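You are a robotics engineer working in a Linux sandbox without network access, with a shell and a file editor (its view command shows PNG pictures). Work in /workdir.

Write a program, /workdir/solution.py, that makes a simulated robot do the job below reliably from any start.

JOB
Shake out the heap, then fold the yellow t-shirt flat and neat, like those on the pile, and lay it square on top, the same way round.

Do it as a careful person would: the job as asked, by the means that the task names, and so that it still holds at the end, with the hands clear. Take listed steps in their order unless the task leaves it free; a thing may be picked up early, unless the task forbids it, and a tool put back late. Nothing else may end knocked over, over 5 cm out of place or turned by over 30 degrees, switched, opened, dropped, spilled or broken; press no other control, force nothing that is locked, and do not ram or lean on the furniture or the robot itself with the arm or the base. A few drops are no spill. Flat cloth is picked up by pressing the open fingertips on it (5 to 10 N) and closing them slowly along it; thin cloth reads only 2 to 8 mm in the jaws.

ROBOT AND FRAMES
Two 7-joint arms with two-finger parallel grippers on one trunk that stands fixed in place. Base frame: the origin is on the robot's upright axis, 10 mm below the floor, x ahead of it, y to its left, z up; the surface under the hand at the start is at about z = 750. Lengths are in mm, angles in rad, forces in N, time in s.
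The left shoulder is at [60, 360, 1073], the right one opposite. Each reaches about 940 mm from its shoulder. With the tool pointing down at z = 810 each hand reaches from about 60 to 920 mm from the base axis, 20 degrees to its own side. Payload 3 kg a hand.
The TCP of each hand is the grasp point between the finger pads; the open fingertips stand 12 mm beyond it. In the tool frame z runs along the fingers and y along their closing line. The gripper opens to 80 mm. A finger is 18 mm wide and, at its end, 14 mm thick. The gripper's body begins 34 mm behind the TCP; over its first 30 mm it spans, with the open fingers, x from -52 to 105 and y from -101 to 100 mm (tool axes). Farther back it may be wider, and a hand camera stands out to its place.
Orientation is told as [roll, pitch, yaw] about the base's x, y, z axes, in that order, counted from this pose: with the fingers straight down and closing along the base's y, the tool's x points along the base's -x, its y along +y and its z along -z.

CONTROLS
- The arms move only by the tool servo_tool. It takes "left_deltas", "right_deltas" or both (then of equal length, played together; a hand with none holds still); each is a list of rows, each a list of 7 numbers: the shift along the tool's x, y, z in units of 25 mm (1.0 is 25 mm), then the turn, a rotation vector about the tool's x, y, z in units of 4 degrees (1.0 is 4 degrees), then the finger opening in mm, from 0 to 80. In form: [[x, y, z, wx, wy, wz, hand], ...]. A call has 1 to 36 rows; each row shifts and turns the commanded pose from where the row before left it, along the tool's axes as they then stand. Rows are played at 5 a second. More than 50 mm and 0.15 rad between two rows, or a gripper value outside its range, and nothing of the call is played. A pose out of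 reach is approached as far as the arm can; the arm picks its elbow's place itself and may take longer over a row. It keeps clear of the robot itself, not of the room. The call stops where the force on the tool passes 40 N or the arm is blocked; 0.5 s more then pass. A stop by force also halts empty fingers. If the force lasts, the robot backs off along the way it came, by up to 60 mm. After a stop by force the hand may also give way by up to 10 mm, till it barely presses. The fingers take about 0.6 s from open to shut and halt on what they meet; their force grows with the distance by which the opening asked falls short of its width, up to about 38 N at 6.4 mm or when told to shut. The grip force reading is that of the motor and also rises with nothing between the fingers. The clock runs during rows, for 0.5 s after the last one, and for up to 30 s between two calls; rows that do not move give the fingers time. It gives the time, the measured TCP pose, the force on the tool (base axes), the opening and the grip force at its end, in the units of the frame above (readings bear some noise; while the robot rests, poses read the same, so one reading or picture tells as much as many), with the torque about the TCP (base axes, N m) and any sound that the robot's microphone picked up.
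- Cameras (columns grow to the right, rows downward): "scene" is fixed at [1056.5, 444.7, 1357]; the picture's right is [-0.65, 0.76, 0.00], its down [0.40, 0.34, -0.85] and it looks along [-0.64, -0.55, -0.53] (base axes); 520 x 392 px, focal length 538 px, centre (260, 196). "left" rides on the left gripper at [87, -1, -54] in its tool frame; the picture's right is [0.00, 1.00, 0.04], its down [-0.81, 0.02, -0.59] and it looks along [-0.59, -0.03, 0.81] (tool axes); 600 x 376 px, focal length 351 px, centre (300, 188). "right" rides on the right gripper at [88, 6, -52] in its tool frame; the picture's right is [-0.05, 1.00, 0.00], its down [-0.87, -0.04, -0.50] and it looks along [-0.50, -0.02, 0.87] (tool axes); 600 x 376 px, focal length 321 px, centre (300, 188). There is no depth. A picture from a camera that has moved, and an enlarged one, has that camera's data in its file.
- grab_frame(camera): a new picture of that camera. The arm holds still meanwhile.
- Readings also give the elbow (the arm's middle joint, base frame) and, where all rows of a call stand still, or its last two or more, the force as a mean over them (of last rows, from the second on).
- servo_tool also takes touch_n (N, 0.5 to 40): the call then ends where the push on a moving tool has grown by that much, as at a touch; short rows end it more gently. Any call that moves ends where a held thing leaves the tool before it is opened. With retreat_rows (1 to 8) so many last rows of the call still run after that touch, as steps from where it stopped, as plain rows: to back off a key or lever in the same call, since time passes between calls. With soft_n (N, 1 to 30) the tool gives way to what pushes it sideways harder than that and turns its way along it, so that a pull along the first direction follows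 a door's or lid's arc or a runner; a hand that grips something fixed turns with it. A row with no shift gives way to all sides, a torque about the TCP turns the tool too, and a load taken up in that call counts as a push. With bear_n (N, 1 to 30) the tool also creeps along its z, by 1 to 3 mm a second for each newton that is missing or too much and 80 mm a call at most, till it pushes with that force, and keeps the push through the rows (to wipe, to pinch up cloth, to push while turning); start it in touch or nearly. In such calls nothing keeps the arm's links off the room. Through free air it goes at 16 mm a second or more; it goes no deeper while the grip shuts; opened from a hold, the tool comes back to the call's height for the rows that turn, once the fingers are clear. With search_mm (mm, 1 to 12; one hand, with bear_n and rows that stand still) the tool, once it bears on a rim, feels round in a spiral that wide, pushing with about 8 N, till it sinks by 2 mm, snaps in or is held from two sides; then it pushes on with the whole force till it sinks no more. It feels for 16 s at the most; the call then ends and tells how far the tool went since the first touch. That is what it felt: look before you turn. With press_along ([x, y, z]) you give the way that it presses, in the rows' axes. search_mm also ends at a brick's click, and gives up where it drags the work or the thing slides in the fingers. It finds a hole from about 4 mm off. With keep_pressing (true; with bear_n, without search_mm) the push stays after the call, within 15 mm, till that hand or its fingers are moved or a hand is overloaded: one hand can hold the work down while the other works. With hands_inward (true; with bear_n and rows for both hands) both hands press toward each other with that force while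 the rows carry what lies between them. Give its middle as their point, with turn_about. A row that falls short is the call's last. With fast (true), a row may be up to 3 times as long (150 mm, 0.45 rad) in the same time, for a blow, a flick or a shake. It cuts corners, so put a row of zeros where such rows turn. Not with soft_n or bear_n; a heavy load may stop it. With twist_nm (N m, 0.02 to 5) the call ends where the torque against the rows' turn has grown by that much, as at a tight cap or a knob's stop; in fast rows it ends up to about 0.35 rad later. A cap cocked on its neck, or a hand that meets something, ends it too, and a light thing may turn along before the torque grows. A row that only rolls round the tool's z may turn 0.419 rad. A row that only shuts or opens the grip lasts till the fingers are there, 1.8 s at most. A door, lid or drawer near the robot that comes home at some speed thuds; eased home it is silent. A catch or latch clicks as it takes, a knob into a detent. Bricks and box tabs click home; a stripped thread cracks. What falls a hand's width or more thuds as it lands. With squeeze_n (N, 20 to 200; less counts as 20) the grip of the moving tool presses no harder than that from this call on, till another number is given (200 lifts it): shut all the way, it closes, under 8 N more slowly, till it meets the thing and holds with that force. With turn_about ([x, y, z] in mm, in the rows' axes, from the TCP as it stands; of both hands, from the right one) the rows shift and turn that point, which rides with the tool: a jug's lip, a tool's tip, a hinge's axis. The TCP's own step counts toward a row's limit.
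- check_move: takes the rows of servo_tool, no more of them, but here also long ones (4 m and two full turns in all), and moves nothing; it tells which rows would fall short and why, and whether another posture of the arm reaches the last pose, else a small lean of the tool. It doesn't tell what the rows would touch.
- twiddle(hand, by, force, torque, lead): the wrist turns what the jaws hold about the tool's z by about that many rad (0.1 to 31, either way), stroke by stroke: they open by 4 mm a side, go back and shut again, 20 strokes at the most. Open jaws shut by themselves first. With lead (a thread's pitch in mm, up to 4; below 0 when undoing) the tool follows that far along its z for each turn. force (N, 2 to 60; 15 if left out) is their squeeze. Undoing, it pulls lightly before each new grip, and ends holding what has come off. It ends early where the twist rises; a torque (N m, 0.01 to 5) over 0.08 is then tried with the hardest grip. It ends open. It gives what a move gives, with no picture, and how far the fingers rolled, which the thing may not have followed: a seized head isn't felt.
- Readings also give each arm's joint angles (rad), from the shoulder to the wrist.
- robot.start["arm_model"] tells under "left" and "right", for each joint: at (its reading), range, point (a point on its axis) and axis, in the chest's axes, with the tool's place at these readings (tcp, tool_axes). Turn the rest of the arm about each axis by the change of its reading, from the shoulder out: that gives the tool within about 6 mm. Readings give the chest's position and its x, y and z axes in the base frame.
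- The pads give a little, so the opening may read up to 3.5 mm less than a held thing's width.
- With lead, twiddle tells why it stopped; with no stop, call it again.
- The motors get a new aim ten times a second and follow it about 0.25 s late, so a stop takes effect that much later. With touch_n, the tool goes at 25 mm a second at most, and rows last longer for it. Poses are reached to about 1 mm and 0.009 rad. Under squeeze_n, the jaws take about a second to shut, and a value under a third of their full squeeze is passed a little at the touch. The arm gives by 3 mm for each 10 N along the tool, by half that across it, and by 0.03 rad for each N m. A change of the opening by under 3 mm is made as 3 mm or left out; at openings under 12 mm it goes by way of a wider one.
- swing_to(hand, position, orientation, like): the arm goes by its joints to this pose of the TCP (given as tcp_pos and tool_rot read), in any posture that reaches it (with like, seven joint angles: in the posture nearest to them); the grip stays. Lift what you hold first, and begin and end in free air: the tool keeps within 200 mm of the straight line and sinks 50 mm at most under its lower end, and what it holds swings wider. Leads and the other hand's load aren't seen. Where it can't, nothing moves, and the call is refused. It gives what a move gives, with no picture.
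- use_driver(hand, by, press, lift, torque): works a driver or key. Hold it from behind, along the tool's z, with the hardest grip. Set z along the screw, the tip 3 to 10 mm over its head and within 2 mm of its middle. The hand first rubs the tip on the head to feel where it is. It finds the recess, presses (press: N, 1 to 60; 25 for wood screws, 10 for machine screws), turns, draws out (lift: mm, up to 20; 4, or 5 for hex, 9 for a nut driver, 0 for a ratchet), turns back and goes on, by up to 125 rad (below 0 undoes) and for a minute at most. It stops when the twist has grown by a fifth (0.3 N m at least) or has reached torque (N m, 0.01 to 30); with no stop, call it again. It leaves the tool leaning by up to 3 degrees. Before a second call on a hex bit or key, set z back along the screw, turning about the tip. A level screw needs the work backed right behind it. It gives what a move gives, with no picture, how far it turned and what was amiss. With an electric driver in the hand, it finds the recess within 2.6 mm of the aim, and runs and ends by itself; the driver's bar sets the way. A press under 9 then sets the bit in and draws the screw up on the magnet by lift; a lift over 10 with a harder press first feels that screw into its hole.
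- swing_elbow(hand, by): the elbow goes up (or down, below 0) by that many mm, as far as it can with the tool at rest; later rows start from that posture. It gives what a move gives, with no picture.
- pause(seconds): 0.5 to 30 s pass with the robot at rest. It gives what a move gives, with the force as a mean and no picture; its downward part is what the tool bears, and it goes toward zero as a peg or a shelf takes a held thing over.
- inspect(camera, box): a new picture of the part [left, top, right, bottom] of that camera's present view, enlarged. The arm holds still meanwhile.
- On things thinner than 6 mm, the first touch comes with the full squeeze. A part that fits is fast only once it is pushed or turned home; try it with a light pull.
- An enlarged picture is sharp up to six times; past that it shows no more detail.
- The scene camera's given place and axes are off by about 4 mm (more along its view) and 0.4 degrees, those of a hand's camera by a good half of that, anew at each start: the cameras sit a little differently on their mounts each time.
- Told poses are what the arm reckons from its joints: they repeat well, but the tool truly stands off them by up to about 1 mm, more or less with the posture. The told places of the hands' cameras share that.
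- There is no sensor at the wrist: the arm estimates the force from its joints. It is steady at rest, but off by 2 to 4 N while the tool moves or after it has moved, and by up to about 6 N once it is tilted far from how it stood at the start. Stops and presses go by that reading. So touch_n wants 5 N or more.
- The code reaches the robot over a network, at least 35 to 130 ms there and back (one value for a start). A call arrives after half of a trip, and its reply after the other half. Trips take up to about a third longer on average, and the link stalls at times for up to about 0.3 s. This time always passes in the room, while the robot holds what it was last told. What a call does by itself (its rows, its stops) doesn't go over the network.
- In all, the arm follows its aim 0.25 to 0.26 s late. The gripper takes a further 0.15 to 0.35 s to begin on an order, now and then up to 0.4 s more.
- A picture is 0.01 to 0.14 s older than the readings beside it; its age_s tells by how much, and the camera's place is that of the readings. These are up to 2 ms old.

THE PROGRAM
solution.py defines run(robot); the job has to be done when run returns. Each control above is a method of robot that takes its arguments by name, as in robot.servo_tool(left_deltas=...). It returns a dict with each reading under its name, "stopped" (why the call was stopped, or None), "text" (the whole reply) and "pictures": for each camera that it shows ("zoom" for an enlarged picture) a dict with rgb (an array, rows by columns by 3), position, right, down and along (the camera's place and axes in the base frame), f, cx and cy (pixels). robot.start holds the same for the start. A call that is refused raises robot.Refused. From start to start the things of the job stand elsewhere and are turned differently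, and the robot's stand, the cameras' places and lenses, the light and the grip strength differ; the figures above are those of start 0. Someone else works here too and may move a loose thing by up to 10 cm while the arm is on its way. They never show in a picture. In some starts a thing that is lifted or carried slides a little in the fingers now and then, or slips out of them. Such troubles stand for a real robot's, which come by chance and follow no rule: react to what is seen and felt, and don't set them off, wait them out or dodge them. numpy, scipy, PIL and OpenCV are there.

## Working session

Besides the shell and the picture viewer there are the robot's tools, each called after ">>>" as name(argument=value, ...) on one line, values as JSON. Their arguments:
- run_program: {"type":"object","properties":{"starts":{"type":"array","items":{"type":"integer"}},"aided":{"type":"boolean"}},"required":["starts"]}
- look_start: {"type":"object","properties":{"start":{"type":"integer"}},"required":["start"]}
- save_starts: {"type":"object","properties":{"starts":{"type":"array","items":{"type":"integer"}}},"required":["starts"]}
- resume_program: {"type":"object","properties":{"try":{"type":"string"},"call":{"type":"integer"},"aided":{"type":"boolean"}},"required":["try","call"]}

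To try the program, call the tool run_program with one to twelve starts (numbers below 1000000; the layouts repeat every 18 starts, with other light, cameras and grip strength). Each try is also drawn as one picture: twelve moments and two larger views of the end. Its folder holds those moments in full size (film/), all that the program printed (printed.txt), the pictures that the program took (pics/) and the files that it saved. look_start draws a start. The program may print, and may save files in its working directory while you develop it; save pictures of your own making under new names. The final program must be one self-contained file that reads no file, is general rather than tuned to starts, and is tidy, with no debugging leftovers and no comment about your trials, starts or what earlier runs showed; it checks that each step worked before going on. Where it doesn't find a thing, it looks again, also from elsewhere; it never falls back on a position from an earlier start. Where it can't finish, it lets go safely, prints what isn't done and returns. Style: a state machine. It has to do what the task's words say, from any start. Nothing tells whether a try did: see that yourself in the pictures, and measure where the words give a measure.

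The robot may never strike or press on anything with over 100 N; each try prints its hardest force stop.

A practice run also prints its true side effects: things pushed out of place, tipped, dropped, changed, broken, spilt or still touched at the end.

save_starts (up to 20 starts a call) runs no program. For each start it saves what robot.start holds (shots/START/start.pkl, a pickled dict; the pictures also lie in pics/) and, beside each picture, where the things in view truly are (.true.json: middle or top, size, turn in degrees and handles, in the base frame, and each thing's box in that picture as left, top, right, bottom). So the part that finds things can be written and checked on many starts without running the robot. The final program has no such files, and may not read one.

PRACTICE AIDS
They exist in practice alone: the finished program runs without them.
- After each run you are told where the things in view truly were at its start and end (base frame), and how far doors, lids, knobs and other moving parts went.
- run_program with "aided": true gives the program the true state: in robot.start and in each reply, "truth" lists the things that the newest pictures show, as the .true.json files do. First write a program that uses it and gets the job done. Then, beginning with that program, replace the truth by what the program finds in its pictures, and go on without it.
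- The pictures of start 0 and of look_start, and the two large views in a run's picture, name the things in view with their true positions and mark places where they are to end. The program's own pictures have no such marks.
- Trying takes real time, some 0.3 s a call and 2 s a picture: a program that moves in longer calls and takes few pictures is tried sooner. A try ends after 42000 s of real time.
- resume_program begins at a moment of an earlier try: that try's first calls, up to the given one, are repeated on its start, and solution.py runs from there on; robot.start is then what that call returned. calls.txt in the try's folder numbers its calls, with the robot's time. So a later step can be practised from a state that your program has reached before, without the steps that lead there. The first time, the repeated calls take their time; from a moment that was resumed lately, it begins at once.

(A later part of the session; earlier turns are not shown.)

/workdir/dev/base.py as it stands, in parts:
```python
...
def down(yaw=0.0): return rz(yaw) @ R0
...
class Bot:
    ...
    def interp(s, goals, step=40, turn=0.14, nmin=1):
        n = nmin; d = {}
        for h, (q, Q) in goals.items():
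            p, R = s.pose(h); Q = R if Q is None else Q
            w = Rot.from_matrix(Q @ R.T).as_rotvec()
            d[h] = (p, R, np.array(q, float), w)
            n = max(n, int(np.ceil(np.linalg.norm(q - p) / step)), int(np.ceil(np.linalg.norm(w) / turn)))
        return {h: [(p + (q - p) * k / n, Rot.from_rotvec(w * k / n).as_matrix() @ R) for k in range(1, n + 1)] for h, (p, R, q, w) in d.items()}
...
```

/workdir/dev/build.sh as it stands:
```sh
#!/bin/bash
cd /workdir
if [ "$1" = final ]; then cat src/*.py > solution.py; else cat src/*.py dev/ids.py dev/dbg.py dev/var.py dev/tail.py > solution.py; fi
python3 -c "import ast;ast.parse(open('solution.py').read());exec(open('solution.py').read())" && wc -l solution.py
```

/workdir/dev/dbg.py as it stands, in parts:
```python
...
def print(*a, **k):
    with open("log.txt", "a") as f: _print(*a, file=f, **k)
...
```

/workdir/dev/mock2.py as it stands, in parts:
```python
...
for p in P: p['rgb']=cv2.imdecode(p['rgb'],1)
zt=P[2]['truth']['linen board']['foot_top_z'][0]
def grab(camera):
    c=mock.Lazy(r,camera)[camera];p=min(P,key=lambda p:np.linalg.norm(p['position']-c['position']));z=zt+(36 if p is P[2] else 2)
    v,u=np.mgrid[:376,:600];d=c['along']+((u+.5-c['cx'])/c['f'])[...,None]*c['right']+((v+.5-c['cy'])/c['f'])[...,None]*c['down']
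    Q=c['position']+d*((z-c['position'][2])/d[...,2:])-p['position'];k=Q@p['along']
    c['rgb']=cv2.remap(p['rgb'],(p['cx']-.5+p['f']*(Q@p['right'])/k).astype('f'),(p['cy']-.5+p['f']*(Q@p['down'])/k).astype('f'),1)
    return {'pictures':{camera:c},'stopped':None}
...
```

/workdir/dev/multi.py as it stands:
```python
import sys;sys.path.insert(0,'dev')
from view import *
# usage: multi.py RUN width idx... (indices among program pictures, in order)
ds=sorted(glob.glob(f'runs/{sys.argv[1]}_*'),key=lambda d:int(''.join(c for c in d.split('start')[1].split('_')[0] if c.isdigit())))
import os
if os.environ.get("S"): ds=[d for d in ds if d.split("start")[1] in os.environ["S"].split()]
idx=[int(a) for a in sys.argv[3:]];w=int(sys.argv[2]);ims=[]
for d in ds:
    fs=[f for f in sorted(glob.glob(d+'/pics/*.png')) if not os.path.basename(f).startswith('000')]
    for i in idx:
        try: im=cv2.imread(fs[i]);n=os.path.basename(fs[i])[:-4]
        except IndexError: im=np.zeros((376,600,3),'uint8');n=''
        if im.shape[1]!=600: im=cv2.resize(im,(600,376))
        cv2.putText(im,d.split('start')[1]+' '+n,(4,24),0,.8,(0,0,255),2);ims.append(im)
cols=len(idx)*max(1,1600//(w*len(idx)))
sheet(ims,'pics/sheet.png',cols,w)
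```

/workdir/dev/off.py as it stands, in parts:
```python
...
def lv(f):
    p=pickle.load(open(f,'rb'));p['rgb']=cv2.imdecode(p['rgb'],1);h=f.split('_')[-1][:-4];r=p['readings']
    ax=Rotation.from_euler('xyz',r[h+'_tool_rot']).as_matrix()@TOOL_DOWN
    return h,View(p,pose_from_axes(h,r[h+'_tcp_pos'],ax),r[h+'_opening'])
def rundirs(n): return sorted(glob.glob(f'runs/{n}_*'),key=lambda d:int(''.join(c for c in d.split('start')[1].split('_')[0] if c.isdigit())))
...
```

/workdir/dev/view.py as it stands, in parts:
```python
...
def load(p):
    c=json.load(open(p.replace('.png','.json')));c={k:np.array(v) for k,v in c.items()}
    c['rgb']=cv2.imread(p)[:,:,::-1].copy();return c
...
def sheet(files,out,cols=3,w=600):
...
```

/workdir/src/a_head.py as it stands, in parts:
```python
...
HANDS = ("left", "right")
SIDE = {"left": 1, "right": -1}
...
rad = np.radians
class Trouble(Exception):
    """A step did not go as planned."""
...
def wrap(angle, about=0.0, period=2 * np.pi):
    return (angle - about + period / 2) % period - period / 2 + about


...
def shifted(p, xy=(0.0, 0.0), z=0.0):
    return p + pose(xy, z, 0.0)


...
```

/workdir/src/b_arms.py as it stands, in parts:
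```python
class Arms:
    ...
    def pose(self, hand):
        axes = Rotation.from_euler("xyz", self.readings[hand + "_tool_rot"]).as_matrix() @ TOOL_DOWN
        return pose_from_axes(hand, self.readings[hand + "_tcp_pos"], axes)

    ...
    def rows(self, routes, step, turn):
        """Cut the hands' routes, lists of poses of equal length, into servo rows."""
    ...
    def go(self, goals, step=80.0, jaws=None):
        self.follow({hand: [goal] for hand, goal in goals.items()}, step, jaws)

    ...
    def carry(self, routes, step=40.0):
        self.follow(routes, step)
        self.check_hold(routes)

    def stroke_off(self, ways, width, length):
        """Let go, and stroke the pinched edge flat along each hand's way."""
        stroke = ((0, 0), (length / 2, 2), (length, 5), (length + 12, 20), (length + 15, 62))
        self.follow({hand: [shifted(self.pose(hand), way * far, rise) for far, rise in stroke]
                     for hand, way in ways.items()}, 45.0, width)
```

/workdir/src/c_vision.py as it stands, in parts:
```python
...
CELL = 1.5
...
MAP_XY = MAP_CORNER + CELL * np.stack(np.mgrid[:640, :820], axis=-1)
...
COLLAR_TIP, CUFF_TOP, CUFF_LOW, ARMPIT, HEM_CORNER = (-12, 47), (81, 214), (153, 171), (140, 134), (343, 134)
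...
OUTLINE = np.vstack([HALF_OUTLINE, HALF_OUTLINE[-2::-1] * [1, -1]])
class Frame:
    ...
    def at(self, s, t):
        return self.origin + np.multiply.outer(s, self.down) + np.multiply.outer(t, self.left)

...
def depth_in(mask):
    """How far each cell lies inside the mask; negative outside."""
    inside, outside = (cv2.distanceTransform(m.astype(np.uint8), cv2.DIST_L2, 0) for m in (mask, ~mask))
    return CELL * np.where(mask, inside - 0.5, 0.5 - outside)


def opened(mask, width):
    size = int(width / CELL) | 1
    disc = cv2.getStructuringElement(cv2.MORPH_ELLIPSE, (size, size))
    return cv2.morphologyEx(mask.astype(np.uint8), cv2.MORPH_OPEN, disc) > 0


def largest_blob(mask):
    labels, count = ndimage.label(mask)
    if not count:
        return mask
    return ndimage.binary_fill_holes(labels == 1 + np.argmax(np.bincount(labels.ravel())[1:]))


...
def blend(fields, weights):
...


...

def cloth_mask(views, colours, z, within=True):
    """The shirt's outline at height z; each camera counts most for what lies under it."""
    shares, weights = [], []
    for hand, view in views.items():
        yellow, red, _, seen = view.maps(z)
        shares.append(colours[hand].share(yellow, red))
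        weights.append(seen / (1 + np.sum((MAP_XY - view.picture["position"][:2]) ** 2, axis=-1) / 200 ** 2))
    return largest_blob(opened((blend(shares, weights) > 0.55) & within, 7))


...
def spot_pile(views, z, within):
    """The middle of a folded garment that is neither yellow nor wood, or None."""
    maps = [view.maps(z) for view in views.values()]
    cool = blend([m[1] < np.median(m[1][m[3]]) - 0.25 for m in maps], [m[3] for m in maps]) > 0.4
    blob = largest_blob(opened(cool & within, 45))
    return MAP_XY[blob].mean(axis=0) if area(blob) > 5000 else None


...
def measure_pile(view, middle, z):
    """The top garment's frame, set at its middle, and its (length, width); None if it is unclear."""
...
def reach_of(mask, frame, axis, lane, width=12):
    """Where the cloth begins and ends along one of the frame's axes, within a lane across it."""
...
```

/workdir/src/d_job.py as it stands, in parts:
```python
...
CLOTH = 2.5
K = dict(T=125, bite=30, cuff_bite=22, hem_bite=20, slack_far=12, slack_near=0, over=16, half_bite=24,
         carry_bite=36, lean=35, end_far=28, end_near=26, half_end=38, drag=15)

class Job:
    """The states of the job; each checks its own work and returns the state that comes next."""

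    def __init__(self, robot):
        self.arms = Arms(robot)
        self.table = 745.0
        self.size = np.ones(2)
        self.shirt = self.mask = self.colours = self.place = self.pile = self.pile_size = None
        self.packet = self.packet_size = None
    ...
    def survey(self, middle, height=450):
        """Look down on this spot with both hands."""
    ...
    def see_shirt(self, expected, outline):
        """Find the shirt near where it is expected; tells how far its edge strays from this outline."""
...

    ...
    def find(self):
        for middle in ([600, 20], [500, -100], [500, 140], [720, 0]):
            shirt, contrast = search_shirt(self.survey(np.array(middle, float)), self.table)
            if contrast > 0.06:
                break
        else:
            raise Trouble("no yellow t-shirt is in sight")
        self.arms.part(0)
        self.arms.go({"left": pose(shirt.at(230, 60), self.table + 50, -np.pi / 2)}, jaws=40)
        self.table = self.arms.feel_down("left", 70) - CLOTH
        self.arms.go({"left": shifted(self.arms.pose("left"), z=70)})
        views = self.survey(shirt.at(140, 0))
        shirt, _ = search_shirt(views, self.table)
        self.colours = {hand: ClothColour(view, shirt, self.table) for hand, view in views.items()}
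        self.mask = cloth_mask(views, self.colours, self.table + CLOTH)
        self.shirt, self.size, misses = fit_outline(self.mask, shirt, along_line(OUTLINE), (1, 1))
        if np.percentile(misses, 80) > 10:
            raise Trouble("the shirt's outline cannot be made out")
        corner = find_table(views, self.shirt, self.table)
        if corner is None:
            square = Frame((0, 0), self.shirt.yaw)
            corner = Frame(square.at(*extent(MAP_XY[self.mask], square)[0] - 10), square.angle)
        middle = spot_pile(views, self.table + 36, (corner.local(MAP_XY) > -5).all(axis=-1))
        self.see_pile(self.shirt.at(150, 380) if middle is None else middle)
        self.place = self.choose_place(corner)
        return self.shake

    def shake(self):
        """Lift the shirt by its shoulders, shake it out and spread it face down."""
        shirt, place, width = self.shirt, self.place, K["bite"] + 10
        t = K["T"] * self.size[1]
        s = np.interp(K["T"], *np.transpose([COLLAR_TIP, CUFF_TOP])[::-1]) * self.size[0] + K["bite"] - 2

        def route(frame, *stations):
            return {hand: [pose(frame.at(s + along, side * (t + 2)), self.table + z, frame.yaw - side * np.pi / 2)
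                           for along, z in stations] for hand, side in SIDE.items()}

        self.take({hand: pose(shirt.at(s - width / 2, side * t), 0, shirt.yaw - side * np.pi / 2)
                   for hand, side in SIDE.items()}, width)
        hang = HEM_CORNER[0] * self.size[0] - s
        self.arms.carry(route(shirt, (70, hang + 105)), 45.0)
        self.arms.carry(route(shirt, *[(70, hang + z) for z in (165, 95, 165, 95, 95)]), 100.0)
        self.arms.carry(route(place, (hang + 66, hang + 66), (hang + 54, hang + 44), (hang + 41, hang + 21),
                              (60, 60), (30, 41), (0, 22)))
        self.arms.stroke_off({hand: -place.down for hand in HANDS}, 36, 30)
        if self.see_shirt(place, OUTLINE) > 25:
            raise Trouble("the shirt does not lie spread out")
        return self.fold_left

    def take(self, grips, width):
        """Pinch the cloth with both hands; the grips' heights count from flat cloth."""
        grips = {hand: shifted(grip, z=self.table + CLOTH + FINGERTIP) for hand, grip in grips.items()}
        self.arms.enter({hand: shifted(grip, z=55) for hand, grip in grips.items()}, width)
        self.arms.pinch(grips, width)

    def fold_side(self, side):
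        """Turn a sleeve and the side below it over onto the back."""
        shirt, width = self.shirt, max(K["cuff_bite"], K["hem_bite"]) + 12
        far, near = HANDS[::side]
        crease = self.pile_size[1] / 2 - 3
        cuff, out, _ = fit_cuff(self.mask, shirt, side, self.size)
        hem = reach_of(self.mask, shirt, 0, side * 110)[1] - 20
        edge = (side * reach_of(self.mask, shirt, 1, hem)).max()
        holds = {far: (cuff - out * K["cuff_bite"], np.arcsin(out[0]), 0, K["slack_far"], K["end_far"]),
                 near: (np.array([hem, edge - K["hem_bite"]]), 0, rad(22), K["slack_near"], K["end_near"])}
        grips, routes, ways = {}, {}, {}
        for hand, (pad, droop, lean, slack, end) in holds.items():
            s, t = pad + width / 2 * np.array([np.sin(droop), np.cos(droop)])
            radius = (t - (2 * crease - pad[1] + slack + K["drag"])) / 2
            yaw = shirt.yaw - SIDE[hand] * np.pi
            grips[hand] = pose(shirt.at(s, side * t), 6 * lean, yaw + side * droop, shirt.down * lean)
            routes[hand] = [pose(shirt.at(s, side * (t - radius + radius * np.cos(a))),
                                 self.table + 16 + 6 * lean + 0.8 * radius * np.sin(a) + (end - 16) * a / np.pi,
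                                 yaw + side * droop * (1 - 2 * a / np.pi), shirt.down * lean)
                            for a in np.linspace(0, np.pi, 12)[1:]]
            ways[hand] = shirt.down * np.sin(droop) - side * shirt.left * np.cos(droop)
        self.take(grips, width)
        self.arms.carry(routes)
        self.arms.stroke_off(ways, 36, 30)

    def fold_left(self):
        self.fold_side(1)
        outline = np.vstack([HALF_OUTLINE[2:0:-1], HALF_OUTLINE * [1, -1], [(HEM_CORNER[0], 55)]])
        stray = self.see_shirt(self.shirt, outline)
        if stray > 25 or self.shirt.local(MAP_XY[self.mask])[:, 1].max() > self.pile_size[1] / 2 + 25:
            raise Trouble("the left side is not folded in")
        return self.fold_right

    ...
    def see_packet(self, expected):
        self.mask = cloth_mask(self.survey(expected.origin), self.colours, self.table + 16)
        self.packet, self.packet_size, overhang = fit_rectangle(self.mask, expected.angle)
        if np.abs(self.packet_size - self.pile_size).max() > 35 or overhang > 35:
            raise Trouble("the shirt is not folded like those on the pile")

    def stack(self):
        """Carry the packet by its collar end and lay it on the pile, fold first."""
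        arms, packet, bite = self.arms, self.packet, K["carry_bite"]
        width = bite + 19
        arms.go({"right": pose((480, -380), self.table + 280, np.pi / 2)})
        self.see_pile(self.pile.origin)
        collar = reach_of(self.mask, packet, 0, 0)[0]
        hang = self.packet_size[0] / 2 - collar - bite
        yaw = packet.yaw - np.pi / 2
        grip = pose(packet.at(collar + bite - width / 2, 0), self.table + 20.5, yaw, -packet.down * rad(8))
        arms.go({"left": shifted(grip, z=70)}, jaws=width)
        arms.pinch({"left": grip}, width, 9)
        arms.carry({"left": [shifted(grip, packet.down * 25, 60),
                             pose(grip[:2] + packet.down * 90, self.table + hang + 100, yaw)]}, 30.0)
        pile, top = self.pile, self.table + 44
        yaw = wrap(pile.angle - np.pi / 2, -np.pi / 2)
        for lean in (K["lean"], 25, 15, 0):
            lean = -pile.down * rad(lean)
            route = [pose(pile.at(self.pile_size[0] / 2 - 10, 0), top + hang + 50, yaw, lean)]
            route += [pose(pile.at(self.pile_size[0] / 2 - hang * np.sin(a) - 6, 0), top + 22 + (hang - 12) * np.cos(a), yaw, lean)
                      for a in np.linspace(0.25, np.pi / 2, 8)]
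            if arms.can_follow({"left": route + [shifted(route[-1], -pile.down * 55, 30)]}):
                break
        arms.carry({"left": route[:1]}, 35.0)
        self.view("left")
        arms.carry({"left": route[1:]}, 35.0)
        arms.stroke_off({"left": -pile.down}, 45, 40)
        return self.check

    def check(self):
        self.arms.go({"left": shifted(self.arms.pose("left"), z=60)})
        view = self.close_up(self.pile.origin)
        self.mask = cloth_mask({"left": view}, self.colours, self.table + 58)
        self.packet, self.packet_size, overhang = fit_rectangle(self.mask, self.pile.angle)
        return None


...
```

```bash
cd /workdir && for s in 0 5 8 1 4; do echo == $s; grep -E '^\[' runs/010_start$s/log.txt | tail -2 | cut -c1-520; done; for s in 2 6 7 15 101; do echo == $s; grep -E '^##' runs/010_start$s/log.txt | grep -v -E 'find|stack' | sed 's/corners.*top/top/; s/, /,/g; s/table [0-9.]* //' | cut -c1-260; done; python3 dev/multi.py 010 260 5 7 9 11 13 -1
```

```text
== 0
[31] fold_left/fold_side/stroke_off  t=58.2 r19 | l [600, -1, 839] Fz2 o36.1 g0 q0.3,0.7,0.3,1.8,-0.3,0.7,-3.4 | r [450, 4, 837] Fz-2 o35.6 g0 q-1.6,-0.4,2.4,2.4,-0.1,0.1,-2.1 
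[32] fold_left/see_shirt/survey/part  t=59.1 r1 | l [598, 6, 845] Fz1 o36.1 g0 q0.3,0.6,0.4,1.8,-0.3,0.8,-3.4 | r [448, -2, 844] Fz-0 o35.6 g0 q-1.6,-0.4,2.4,2.5,-0.1,0.1,-2.2 NOTE stops so far: 1, the hardest at 48 N stopped in row 2 (left hand): the force on the tool passed its limit at 48 N (the readings are from after the stop) (hand on the other arm); the commanded pose is now the measured one
== 5
[31] fold_left/fold_side/carry  t=66.9 r93 | l [644, 15, 770] Fz-1 o2.0 g43 q0.1,0.9,0.5,1.6,-0.6,0.8,-3.6 | r [469, 29, 773] Fz2 o2.2 g43 q0.3,0.6,0.5,2.1,-1.4,0.5,-1.2 
[32] fold_left/fold_side/stroke_off  t=68.9 r17 | l [611, 7, 800] Fz5 o36.0 g0 q0.0,0.9,0.6,1.7,-0.6,0.9,-3.5 | r [452, -2, 811] Fz3 o36.2 g0 q0.3,0.5,0.4,2.3,-1.6,0.5,-1.1 NOTE stops so far: 1, the hardest at 44 N stopped in row 5 (right hand): the force on the tool passed its limit at 44 N (the readings are from after the stop) (hand on the other arm); the commanded pose is now the measured one
== 8
[31] fold_left/fold_side/stroke_off  t=58.7 r18 | l [617, 24, 834] Fz1 o36.3 g0 q-0.1,0.8,0.7,1.8,-0.7,0.9,-3.2 | r [477, 20, 834] Fz-2 o36.3 g0 q0.3,0.5,0.4,2.2,-1.2,0.4,-1.4 
[32] fold_left/see_shirt/survey/part  t=59.6 r1 | l [613, 26, 841] Fz-1 o36.3 g0 q-0.1,0.8,0.7,1.8,-0.7,0.9,-3.1 | r [473, 14, 840] Fz0 o36.3 g0 q0.3,0.4,0.4,2.3,-1.2,0.4,-1.5 NOTE stops so far: 1, the hardest at 50 N stopped in row 2 (right hand): the force on the tool passed its limit at 50 N (the readings are from after the stop) (hand on the other arm); the commanded pose is now the measured one
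== 1
[39] fold_right/fold_side/carry  t=74.6 r47 | l [482, -47, 759] Fz2 o2.2 g23 q0.1,0.8,0.6,2.1,-1.5,0.6,-1.3 | r [662, -40, 758] Fz2 o2.5 g23 q0.2,0.9,0.3,1.6,-0.4,0.7,-3.6 
[40] fold_right/fold_side/stroke_off  t=76.7 r18 | l [475, -9, 824] Fz1 o36.2 g0 q0.1,0.5,0.7,2.2,-1.5,0.5,-1.3 | r [624, -24, 822] Fz-3 o36.5 g0 q0.1,0.8,0.5,1.7,-0.4,0.9,-3.5 
== 4
[39] fold_right/fold_side/carry  t=71.5 r44 | l [452, -57, 762] Fz1 o2.4 g40 q-1.8,-0.7,2.7,2.2,-0.1,0.1,-2.0 | r [629, -28, 761] Fz2 o2.4 g40 q0.2,0.8,0.4,1.7,-0.4,0.7,-3.4 
[40] fold_right/fold_side/stroke_off  t=73.4 r16 | l [452, -19, 777] Fz-0 o36.2 g0 q-1.8,-0.6,2.6,2.4,-0.2,0.0,-2.1 | r [592, -10, 781] Fz-1 o36.5 g0 q0.2,0.8,0.4,1.8,-0.4,0.7,-3.4 NOTE left hand out of reach, approached as far as the arm can: row 4 (row 4: the arm would meet the other arm; short by 6.0 mm and 0.0 rad)
== 2
## shake t=40.2 F [807,19] 185.2 offplace [9,3] 0.2 | neck [0,2,4] own [[329,-130,1],[326,134,7],[80,196,3],[78,-195,3]] top 22 open 0.98
## fold_left t=59.6 F [797,29] 183.5 edges [[-130,73],[-208,78],[-138,79],[-136,79],[-135,76]] | neck [2,-2,5] own [[333,-133,1],[317,26,15],[85,-33,19],[73,-206,9]] top 35 open 0.78
## fold_right t=75.9 F [785,27] 186.8 edges [[-73,75],[-82,83],[-87,86],[-85,85],[-80,82]] | neck [-3,-1,1] own [[319,-35,17],[308,37,20],[83,-29,10],[86,27,31]] top 38 open 0.56
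## fold_half t=98.5 F [518,-10] 368.7 rect [0,0] 0.0 size [170,169] over 10 | neck [-85,5,-9] own [[-39,-35,9],[-30,34,8],[-12,-21,10],[13,11,4]] top 39 open 0.32
## check t=123.1 F [617,397] 42.5 rect [16,-23] 11.9 size [131,189] over 55 | neck [-32,23,48] own [[-25,-166,17],[-69,-112,31],[6,79,49],[-34,-24,48]] top 108 open 0.33
== 6
## shake t=40.2 F [796,1] 182.8 offplace [10,4] -0.7 | neck [0,0,5] own [[326,-133,3],[324,131,8],[76,196,8],[74,-198,7]] top 23 open 0.98
## fold_left t=58.4 F [791,16] 182.9 edges [[-124,65],[-205,78],[-133,83],[-133,85],[-132,81]] | neck [1,-8,4] own [[330,-136,3],[317,40,15],[78,-27,14],[70,-208,12]] top 43 open 0.78
## fold_right t=76.2 F [775,16] 185.2 edges [[-72,63],[-81,81],[-87,83],[-84,82],[-78,79]] | neck [-4,-8,3] own [[310,-31,22],[309,41,19],[84,-16,6],[83,29,33]] top 45 open 0.55
## fold_half t=92.6 F [523,-8] 361.3 rect [0,0] 0.0 size [164,162] over 10 | neck [-82,-17,2] own [[-44,-31,9],[-46,38,13],[7,-4,22],[-13,15,6]] top 48 open 0.29
## check t=119.2 F [644,402] -31.8 rect [57,-35] 19.1 size [137,195] over 29 | neck [-46,-16,52] own [[141,-133,14],[57,-162,14],[6,43,48],[45,-125,34]] top 91 open 0.36
== 7
## shake t=40.9 F [791,7] 184.5 offplace [18,6] 0.5 | neck [-5,1,2] own [[322,-137,2],[324,130,2],[84,177,1],[83,-181,2]] top 24 open 0.98
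## fold_left t=60.7 F [782,18] 184.3 edges [[-127,73],[-200,71],[-132,81],[-131,84],[-131,83]] | neck [-5,-2,6] own [[324,-135,3],[317,41,14],[71,-3,18],[78,-195,2]] top 33 open 0.77
## fold_right t=84.8 F [774,8] 183.8 edges [[-79,70],[-82,72],[-86,83],[-86,84],[-80,80]] | neck [-6,-6,3] own [[314,-38,12],[314,40,15],[75,6,12],[84,15,40]] top 40 open 0.55
## fold_half t=108.4 F [520,-12] 361.5 rect [0,0] 0.0 size [165,171] over 8 | neck [-81,-7,1] own [[-45,-46,9],[-45,43,10],[57,45,15],[0,-36,5]] top 49 open 0.31
## check t=134.4 F [671,435] -45.7 rect [70,-58] 20.0 size [117,197] over 40 | neck [-50,-4,53] own [[169,-158,13],[90,-184,15],[25,-51,47],[72,-95,22]] top 94 open 0.35
== 15
## shake t=43.3 F [773,-25] 179.9 offplace [1,-6] -0.4 | neck [1,-2,4] own [[335,-134,2],[333,131,6],[72,201,10],[72,-203,10]] top 18 open 1.0
## fold_left t=60.4 F [765,-15] 179.1 edges [[-117,84],[-207,89],[-136,89],[-134,88],[-134,82]] | neck [1,-5,4] own [[336,-135,4],[325,37,14],[71,-10,20],[73,-207,10]] top 36 open 0.82
## fold_right t=83.5 F [758,-20] 180.3 edges [[-77,76],[-83,82],[-84,84],[-85,85],[-81,81]] | neck [-1,-12,2] own [[330,-36,18],[324,37,14],[66,-18,8],[86,21,34]] top 36 open 0.58
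## fold_half t=104.8 F [484,-13] 358.8 rect [0,0] 0.0 size [110,170] over 54 | neck [-54,-24,8] own [[-39,-37,10],[-32,39,8],[7,-23,22],[38,3,4]] top 40 open 0.3
== 101
## shake t=40.5 F [762,-9] 179.5 offplace [7,-9] -0.5 | neck [0,1,2] own [[327,-129,2],[323,131,11],[77,179,1],[83,-156,1]] top 21 open 0.94
## fold_left t=58.0 F [755,-4] 179.3 edges [[-118,70],[-172,83],[-122,88],[-122,93],[-120,93]] | neck [0,2,2] own [[328,-119,2],[319,52,15],[80,-8,19],[79,-161,1]] top 36 open 0.76
## fold_right t=75.6 F [749,-12] 178.7 edges [[-78,77],[-82,83],[-87,87],[-89,89],[-86,84]] | neck [-2,0,2] own [[317,-54,12],[320,44,15],[84,20,23],[86,-18,23]] top 33 open 0.58
## fold_half t=101.0 F [488,-6] 357.2 rect [0,0] 0.0 size [175,179] over 7 | neck [-92,-3,2] own [[-40,-52,8],[-41,56,9],[46,62,14],[16,-71,9]] top 50 open 0.34
```

View /workdir/pics/sheet.png

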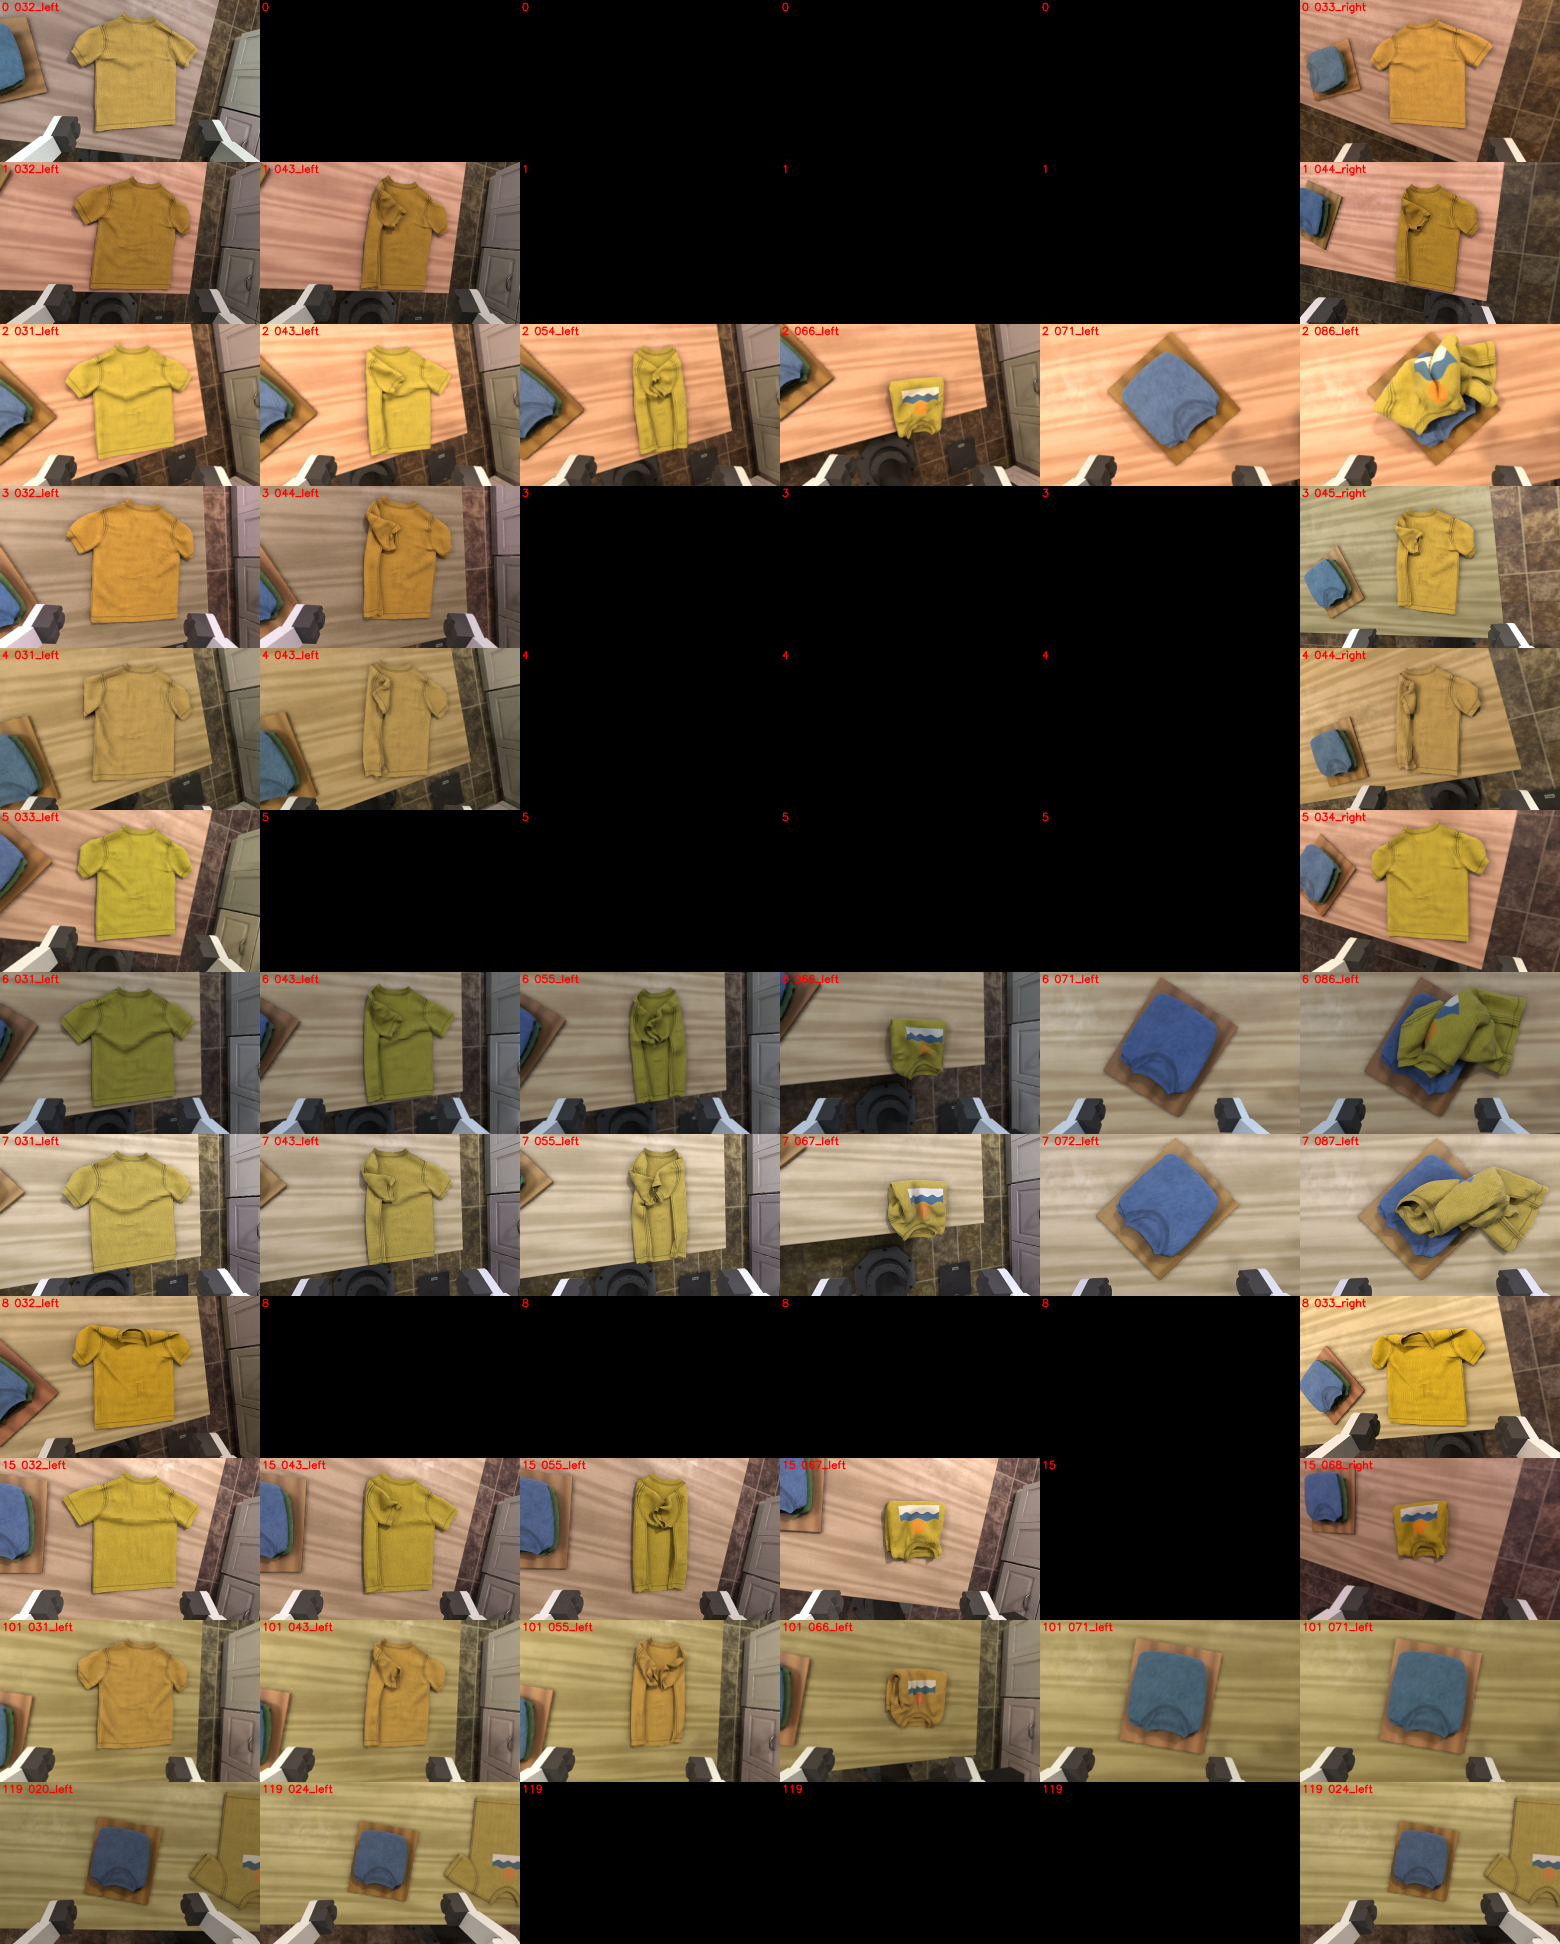

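```bash
cd /workdir && cat > dev/tops.py <<'E'
# usage: tops.py RUN px stage[:hand]...   ortho crops of the last picture of each stage
import sys,os,glob,pickle,cv2,numpy as np
sys.path.insert(0,'dev')
ds=sorted(glob.glob(f'runs/{sys.argv[1]}_*'),key=lambda d:(int(''.join(c for c in d.split('start')[1].split('_')[0] if c.isdigit())),d))
if os.environ.get("S"): ds=[d for d in ds if d.split("start")[1].split('_')[0] in os.environ["S"].split()]
H=int(sys.argv[2]);rows=[]
SZ={'find':(400,470,3),'shake':(400,460,4),'smooth':(400,460,4),'fold_left':(400,340,6),'fold_right':(400,230,8),'fold_half':(250,240,20),'check':(250,240,62),'stack':(250,240,36)}
for d in ds:
    P=[(f,pickle.load(open(f,'rb'))) for f in sorted(glob.glob(d+'/p*.pkl'))];row=[]
    for st in sys.argv[3:]:
        st,_,h=st.partition(':');h,_,k=h.partition(':');raw=st.endswith('!');st=st.rstrip('!')
        c=[p for f,p in P if p['tag'].split('/')[0]==st and f.endswith((h or 'left')+'.pkl')]
        L,W,z=SZ.get(st,(250,240,20));res=L/H;w=int(W/res) if not raw else H*600//376
        try: p=c[int(k or -1)]
        except IndexError: row.append(np.zeros((H,w,3),'uint8'));continue
        im=cv2.imdecode(p['rgb'],1)[:,:,::-1].copy()
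        if raw: o=cv2.resize(im,(w,H),interpolation=cv2.INTER_AREA)
        else:
            T=p['truth'];zt=p.get('table') or T['linen board']['foot_top_z'][0]
            if 'yellow t-shirt' in T and st not in('check','stack'):
                y=T['yellow t-shirt'];ctr=np.array(y['centre'][:2])+[-12*(L>300),-20*(st=='fold_left')]
            else: ctr=(p['position']+p['along']*(zt-p['position'][2])/p['along'][2])[:2]+([15,0] if st in('check','stack') else [25,(-20 if h!='right' else 20)-55*(st=='fold_left')])
            A,B=np.meshgrid((H/2-np.arange(H))*res,(w/2-np.arange(w))*res,indexing='ij')
            Q=np.stack([ctr[0]+A,ctr[1]+B,np.full_like(A,zt+z)],-1)-p['position'];dd=np.maximum(Q@p['along'],1)
            o=cv2.remap(im,(p['cx']-.5+p['f']*(Q@p['right'])/dd).astype('f'),(p['cy']-.5+p['f']*(Q@p['down'])/dd).astype('f'),cv2.INTER_CUBIC)
        o=np.clip(o*(235/max(np.percentile(o.max(-1),97),1)),0,255).astype('uint8');row.append(o)
    r=np.ascontiguousarray(np.hstack(row));cv2.putText(r,d.split('start')[1],(3,16),0,.55,(255,0,0),2);rows.append(np.pad(r,((0,2),(0,4),(0,0))))
cols=max(1,min(len(rows),int(os.environ.get('W',1700))//rows[0].shape[1]))
while len(rows)%cols: rows.append(rows[0]*0)
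cv2.imwrite('pics/sheet.png',np.vstack([np.hstack(rows[k:k+cols]) for k in range(0,len(rows),cols)]))
E
S="2 3 4 7 15 101" python3 dev/tops.py 010 320 shake fold_left fold_right
```

```text
(no output)
```

View /workdir/pics/sheet.png

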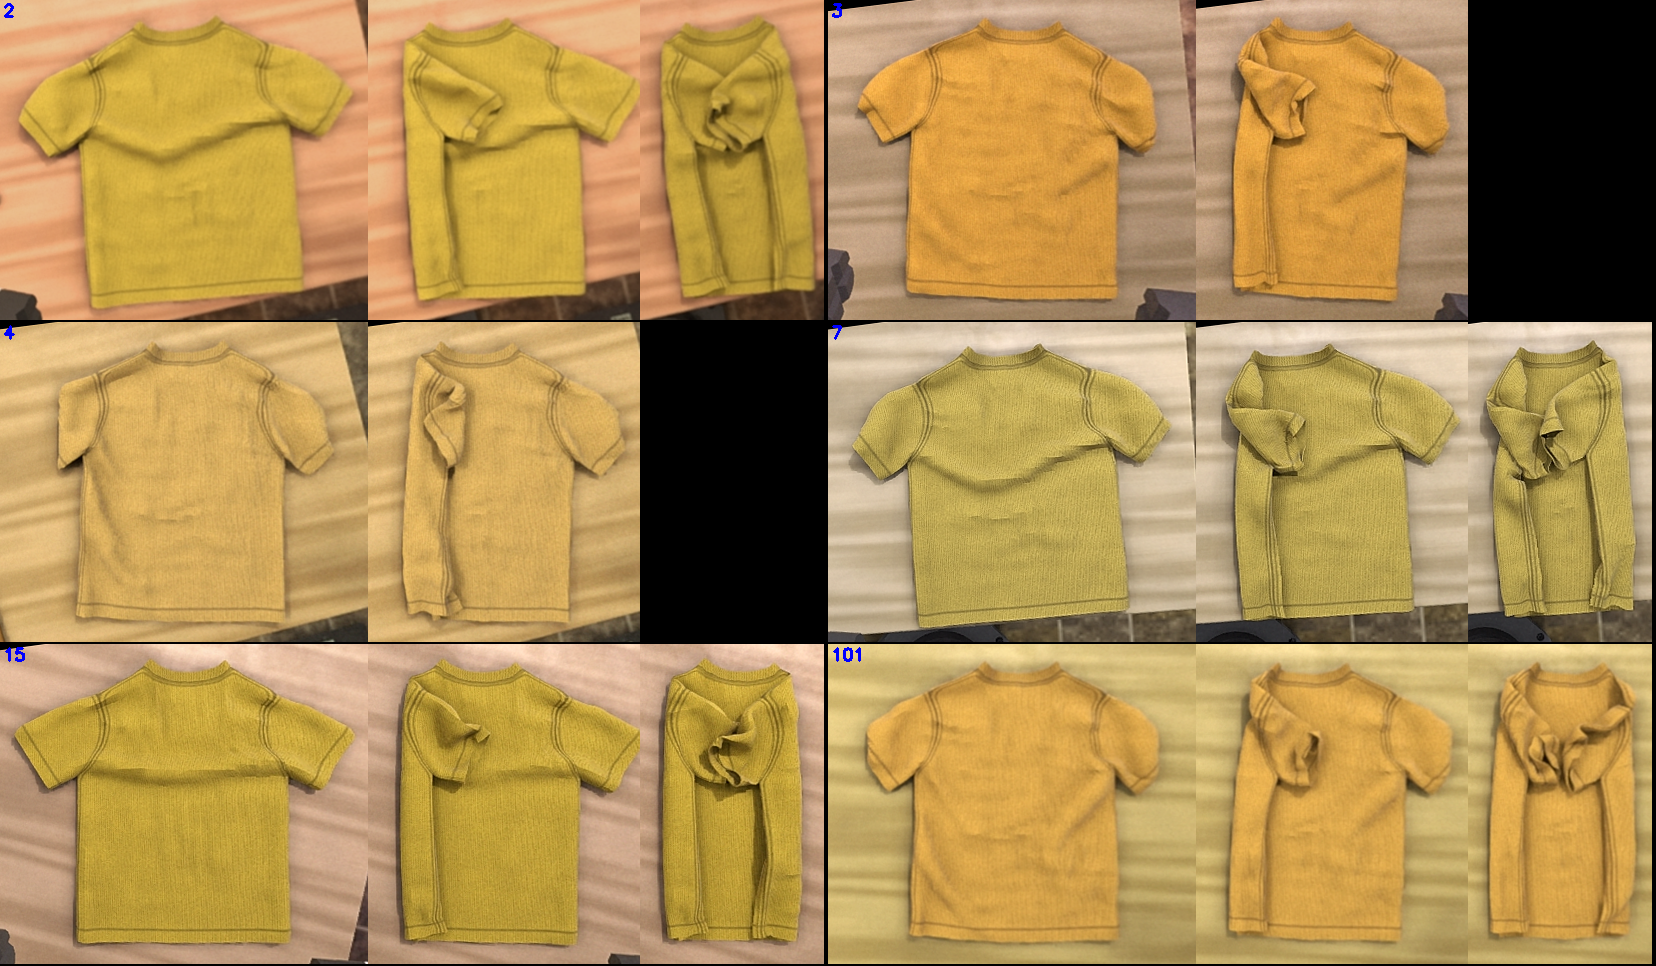

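```bash
cd /workdir && grep -E '^\[' runs/010_start101/log.txt | tail -2 | cut -c1-300; grep -h 'pinch/press' runs/010_*/log.txt | sed 's/ q[-0-9.,]*//g; s/\[[-0-9]*, [-0-9]*, /[/g' | awk '{print $2,$4,$8,$9,$10,$14,$15,$16}' | sed 's/\/[a-z_/]*//' | sort | awk '{printf "%s; ", $0} END{print ""}' | cut -c1-2500
cat > dev/t2.py <<'E'
from off import *
src=open('src/c_vision.py').read()
for d in rundirs('009')+rundirs(sys.argv[1]):
    for f in sorted(glob.glob(d+'/p*left.pkl')):
        h,v=lv(f);p=v.picture
        if 'see_pile' not in p['tag'] and not (d[5:8]=='009' and 'p006' in f): continue
        T=p['truth'];zt=T['linen board']['foot_top_z'][0];z=zt+36;c=np.array(T['folded blue t-shirt']['centre'][:2])
        sp=spot_pile({'left':v},z,np.linalg.norm(MAP_XY-c,axis=-1)<260);r=measure_pile(v,c if sp is None else sp,z)
        print(d[5:],sp is not None,None if r is None else '%.1f'%np.degrees(wrap(r[0].angle-rad(T['linen board']['yaw']-90))),end='; ');break
E
python3 dev/t2.py 010
```

```text
[58] stack/pinch  t=109.7 r14 | l [408, -2, 764] Fz2 o54.9 g0 q-1.6,-0.6,2.6,2.3,0.8,0.3,-1.4 
[59] stack/pinch/press  t=112.5 r27 | l [410, -2, 757] Fz7 o0.0 g29 q-1.6,-0.6,2.6,2.3,0.9,0.2,-1.4 
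fold_half r19 Fz7 o3.1 g25 Fz8 o3.4 g25; fold_half r26 Fz7 o2.6 g28 Fz8 o3.6 g29; fold_half r43 Fz8 o2.3 g23 Fz7 o3.1 g8; fold_half r44 Fz8 o3.4 g17 Fz8 o2.9 g11; fold_half r57 Fz8 o2.8 g37 Fz8 o3.4 g11; fold_left r17 Fz7 o2.1 g45 Fz8 o2.2 g45; fold_left r18 Fz7 o2.8 g30 Fz6 o2.2 g29; fold_left r19 Fz7 o2.5 g37 Fz7 o2.2 g37; fold_left r20 Fz7 o2.7 g41 Fz8 o1.9 g40; fold_left r20 Fz8 o2.9 g25 Fz8 o2.0 g25; fold_left r22 Fz7 o2.5 g23 Fz8 o2.3 g23; fold_left r24 Fz7 o2.5 g29 Fz8 o2.9 g29; fold_left r25 Fz8 o3.2 g38 Fz7 o2.6 g38; fold_left r27 Fz7 o2.3 g23 Fz8 o2.3 g23; fold_left r29 Fz6 o2.6 g39 Fz9 o2.2 g40; fold_left r29 Fz7 o2.2 g43 Fz7 o2.2 g43; fold_right r13 Fz8 o1.9 g45 Fz7 o1.9 g45; fold_right r15 Fz7 o2.3 g29 Fz7 o2.2 g29; fold_right r15 Fz9 o2.3 g29 Fz8 o2.4 g30; fold_right r16 Fz9 o2.9 g25 Fz7 o2.5 g25; fold_right r18 Fz7 o2.4 g40 Fz7 o2.4 g40; fold_right r18 Fz8 o2.3 g23 Fz8 o2.3 g24; fold_right r19 Fz8 o2.2 g23 Fz7 o2.8 g23; fold_right r23 Fz10 o1.9 g37 Fz8 o3.7 g38; shake r16 Fz6 o2.5 g25 Fz8 o2.5 g26; shake r16 Fz8 o3.0 g39 Fz8 o3.0 g39; shake r17 Fz10 o2.8 g43 Fz7 o2.6 g43; shake r17 Fz6 o3.1 g37 Fz7 o2.8 g37; shake r18 Fz5 o2.7 g40 Fz7 o2.7 g40; shake r18 Fz7 o2.3 g23 Fz7 o2.7 g24; shake r19 Fz6 o3.1 g30 Fz6 o3.1 g29; shake r20 Fz7 o3.0 g24 Fz7 o2.9 g23; shake r20 Fz9 o2.6 g29 Fz7 o2.4 g29; shake r22 Fz7 o2.4 g46 Fz7 o2.2 g45; shake r23 Fz8 o2.6 g38 Fz5 o2.5 g38; stack r18 Fz8 o2.9 g25   ; stack r21 Fz10 o2.5 g29   ; stack r27 Fz7 o0.0 g29   ; stack r31 Fz10 o1.8 g45   ; 
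009_start0 True 0.3; 009_start1 True 0.6; 009_start2 True 0.4; 009_start3 True 0.8; 009_start4 True 0.2; 009_start6 True 0.1; 009_start8 True 0.5; 009_start9 True 0.5; 009_start10 True 0.6; 009_start14 True 0.2; 009_start15 True 0.4; 009_start17 True 0.8; 010_start0 True 0.5; 010_start1 True 0.8; 010_start2 True 0.8; 010_start3 True 0.8; 010_start4 True 0.1; 010_start5 True 0.1; 010_start6 True 0.4; 010_start7 True 0.7; 010_start8 True 0.5; 010_start15 True 0.3; 010_start101 True 0.2; 010_start119 False 0.4; 
```

```bash
cd /workdir && python3 - <<'E'
import re
s=open('src/d_job.py').read()
a=s.index('K = dict(');b=s.index('class Job')
s=s[:a]+'''K = dict(T=150, bite=20, twist=0, taut=3, cuff_bite=18, hem_bite=18, slack_far=14, slack_near=6, over=8, half_bite=26,
         carry_bite=40, tilt=5, lean=35, end_far=26, end_near=25, half_end=46, lane=98, up=8, stroke=42, half_stroke=36, stop=None)


'''+s[b:]
a=s.index('    def shake(self)');b=s.index('    def take(')
s=s[:a]+'''    def shake(self):
        """Lift the shirt by its shoulders, shake it out and spread it face down."""
        shirt, place, width = self.shirt, self.place, K["bite"] + 12
        t = K["T"] * self.size[1]
        s = np.interp(K["T"], *np.transpose([COLLAR_TIP, CUFF_TOP])[::-1]) * self.size[0] + K["bite"] - 2

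        def route(frame, *stations):
            return {hand: [pose(frame.at(s + along, side * (t + K["taut"])), self.table + z,
                                frame.yaw - side * np.pi / 2 + side * rad(K["twist"]) * (z < 70))
                           for along, z in stations] for hand, side in SIDE.items()}

        tw = rad(K["twist"])
        self.take({hand: pose(shirt.at(s - width / 2 * np.cos(tw), side * (t + width / 2 * np.sin(tw))), 0,
                              shirt.yaw - side * np.pi / 2 - side * tw)
                   for hand, side in SIDE.items()}, width)
        hang = HEM_CORNER[0] * self.size[0] - s
        self.arms.carry(route(shirt, (70, hang + 105)), 45.0)
        self.arms.carry(route(shirt, *[(70, hang + z) for z in (165, 95, 165, 95, 95)]), 100.0)
        self.arms.carry(route(place, (hang + 66, hang + 66), (hang + 54, hang + 44), (hang + 41, hang + 21),
                              (60, 60), (30, 41), (0, 22)))
        self.arms.stroke_off({hand: -place.down for hand in HANDS}, 24, 40)
        if self.see_shirt(place, OUTLINE) > 35:
            raise Trouble("the shirt does not lie spread out")
        return self.fold_left

'''+s[b:]
a=s.index('    def fold_side(self');b=s.index('    def fold_left(')
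s=s[:a]+'''    def fold_side(self, side):
        """Turn a sleeve and the side below it over onto the back."""
        shirt, width = self.shirt, max(K["cuff_bite"], K["hem_bite"]) + 12
        far, near = HANDS[::side]
        crease = self.pile_size[1] / 2 - 3
        hem = reach_of(self.mask, shirt, 0, side * 110)[1] - 20
        holds = {far: (K["lane"], K["cuff_bite"], 0, K["slack_far"], K["end_far"] + 5 * (side < 0), K["up"]),
                 near: (hem, K["hem_bite"], rad(22), K["slack_near"], K["end_near"], 0)}
        grips, routes = {}, {}
        for hand, (s, bite, lean, slack, end, up) in holds.items():
            pad = (side * reach_of(self.mask, shirt, 1, s, 6)).max() - bite
            t = pad + width / 2
            radius = (t - (2 * crease - pad + slack)) / 2
            yaw = shirt.yaw - SIDE[hand] * np.pi
            grips[hand] = pose(shirt.at(s, side * t), 6 * lean, yaw, shirt.down * lean)
            routes[hand] = [pose(shirt.at(s - up * a / np.pi, side * (t - radius + radius * np.cos(a))),
                                 self.table + 16 + 6 * lean + 0.8 * radius * np.sin(a) + (end - 16) * a / np.pi,
                                 yaw, shirt.down * lean)
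                            for a in np.linspace(0, np.pi, 12)[1:]]
        self.take(grips, width)
        self.arms.carry(routes)
        self.arms.stroke_off({hand: -side * shirt.left for hand in HANDS}, 22, K["stroke"])
        self.arms.go({far: shifted(self.arms.pose(far), -shirt.down * 15, 25),
                      near: shifted(self.arms.pose(near), shirt.down * 25, 25)})

'''+s[b:]
s=s.replace('for hand in HANDS}, 36, 30)','for hand in HANDS}, 26, K["half_stroke"])').replace('-packet.down * rad(8))','-packet.down * rad(K["tilt"]))')
s=s.replace('self.mask = cloth_mask(self.survey(expected.origin), self.colours, self.table + 16)','self.mask = cloth_mask(self.survey(expected.origin), self.colours, self.table + 16, 60)')
s=s.replace('self.colours, self.table + 58)','self.colours, self.table + 58, 60)')
open('src/d_job.py','w').write(s)
s=open('src/b_arms.py').read()
s=s.replace('((0, 0), (length / 2, 2), (length, 5), (length + 12, 20), (length + 15, 62))','((0, 0), (length / 2, 1), (length, 2), (length + 8, 8), (length + 12, 50))')
open('src/b_arms.py','w').write(s)
s=open('src/c_vision.py').read()
s=s.replace('def cloth_mask(views, colours, z, within=True):','def cloth_mask(views, colours, z, bridge=0):')
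s=s.replace('''    return largest_blob(opened((blend(shares, weights) > 0.55) & within, 7))''','''    mask = opened(blend(shares, weights) > 0.55, 7)
    if bridge:
        labels, _ = ndimage.label(mask)
        mask &= np.bincount(labels.ravel())[labels] * CELL ** 2 > 300
        mask |= depth_in(depth_in(mask) > -bridge) > bridge
    return largest_blob(mask)''')
s=s.replace('''    cool = blend([m[1] < np.median(m[1][m[3]]) - 0.25 for m in maps], [m[3] for m in maps]) > 0.4
''','''    cool = [(red < np.median(red[seen]) - 0.1) & (yellow + red < np.median((yellow + red)[seen]) - 0.55)
            for yellow, red, _, seen in maps]
    cool = blend(cool, [m[3] for m in maps]) > 0.4
''')
open('src/c_vision.py','w').write(s)
E
python3 dev/t2.py 010 | tr ';' '\n' | grep -c True
cat > dev/var.py <<'E'
VARIANTS={
3:dict(T=150,bite=20), 4:dict(T=165,bite=18,cuff_bite=14,hem_bite=14), 101:dict(T=150,bite=20,twist=29,half_end=50), 1:dict(T=140,bite=20,twist=29,end_far=23,end_near=22),
5:dict(T=165,bite=20,twist=29,taut=0), 8:dict(T=150,bite=18,taut=-3,cuff_bite=24,hem_bite=22), 119:dict(T=140,bite=18,taut=8,half_stroke=20), 137:dict(T=180,bite=16,taut=0,lane=90),
2:dict(T=150,bite=20,taut=8), 6:dict(T=150,bite=20,twist=29,cuff_bite=14,hem_bite=14,half_end=50), 7:dict(T=165,bite=18,end_far=23,end_near=22), 15:dict(T=140,bite=18,half_stroke=20,lane=90)}
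E
cat > dev/res.sh <<'E'
#!/bin/bash
# usage: res.sh RUN stage...
cd /workdir; r=$1; shift
for st in "$@"; do echo "== $st"; for d in $(ls -d runs/${r}_* | sort -V); do grep -h "^## $st" $d/log.txt | sed "s/^## [a-z_]* t=[0-9.]* table [0-9.]* F \[[-0-9, ]*\] [-0-9.]*/${d##*start}/; s/corners.*top/top/; s/, /,/g; s/\],\[/ /g; s/ open.*//; s/[][]//g" | cut -c1-200; done; done
E
chmod +x dev/res.sh; dev/build.sh; python3 dev/mock2.py 0 | tail -2
```

```text
24
828 solution.py
## check t=89.1 table 750.0 F [626, 383] 283.3 rect [0, 0] 0.2 size [169, 155] over 0 
wall 2
```

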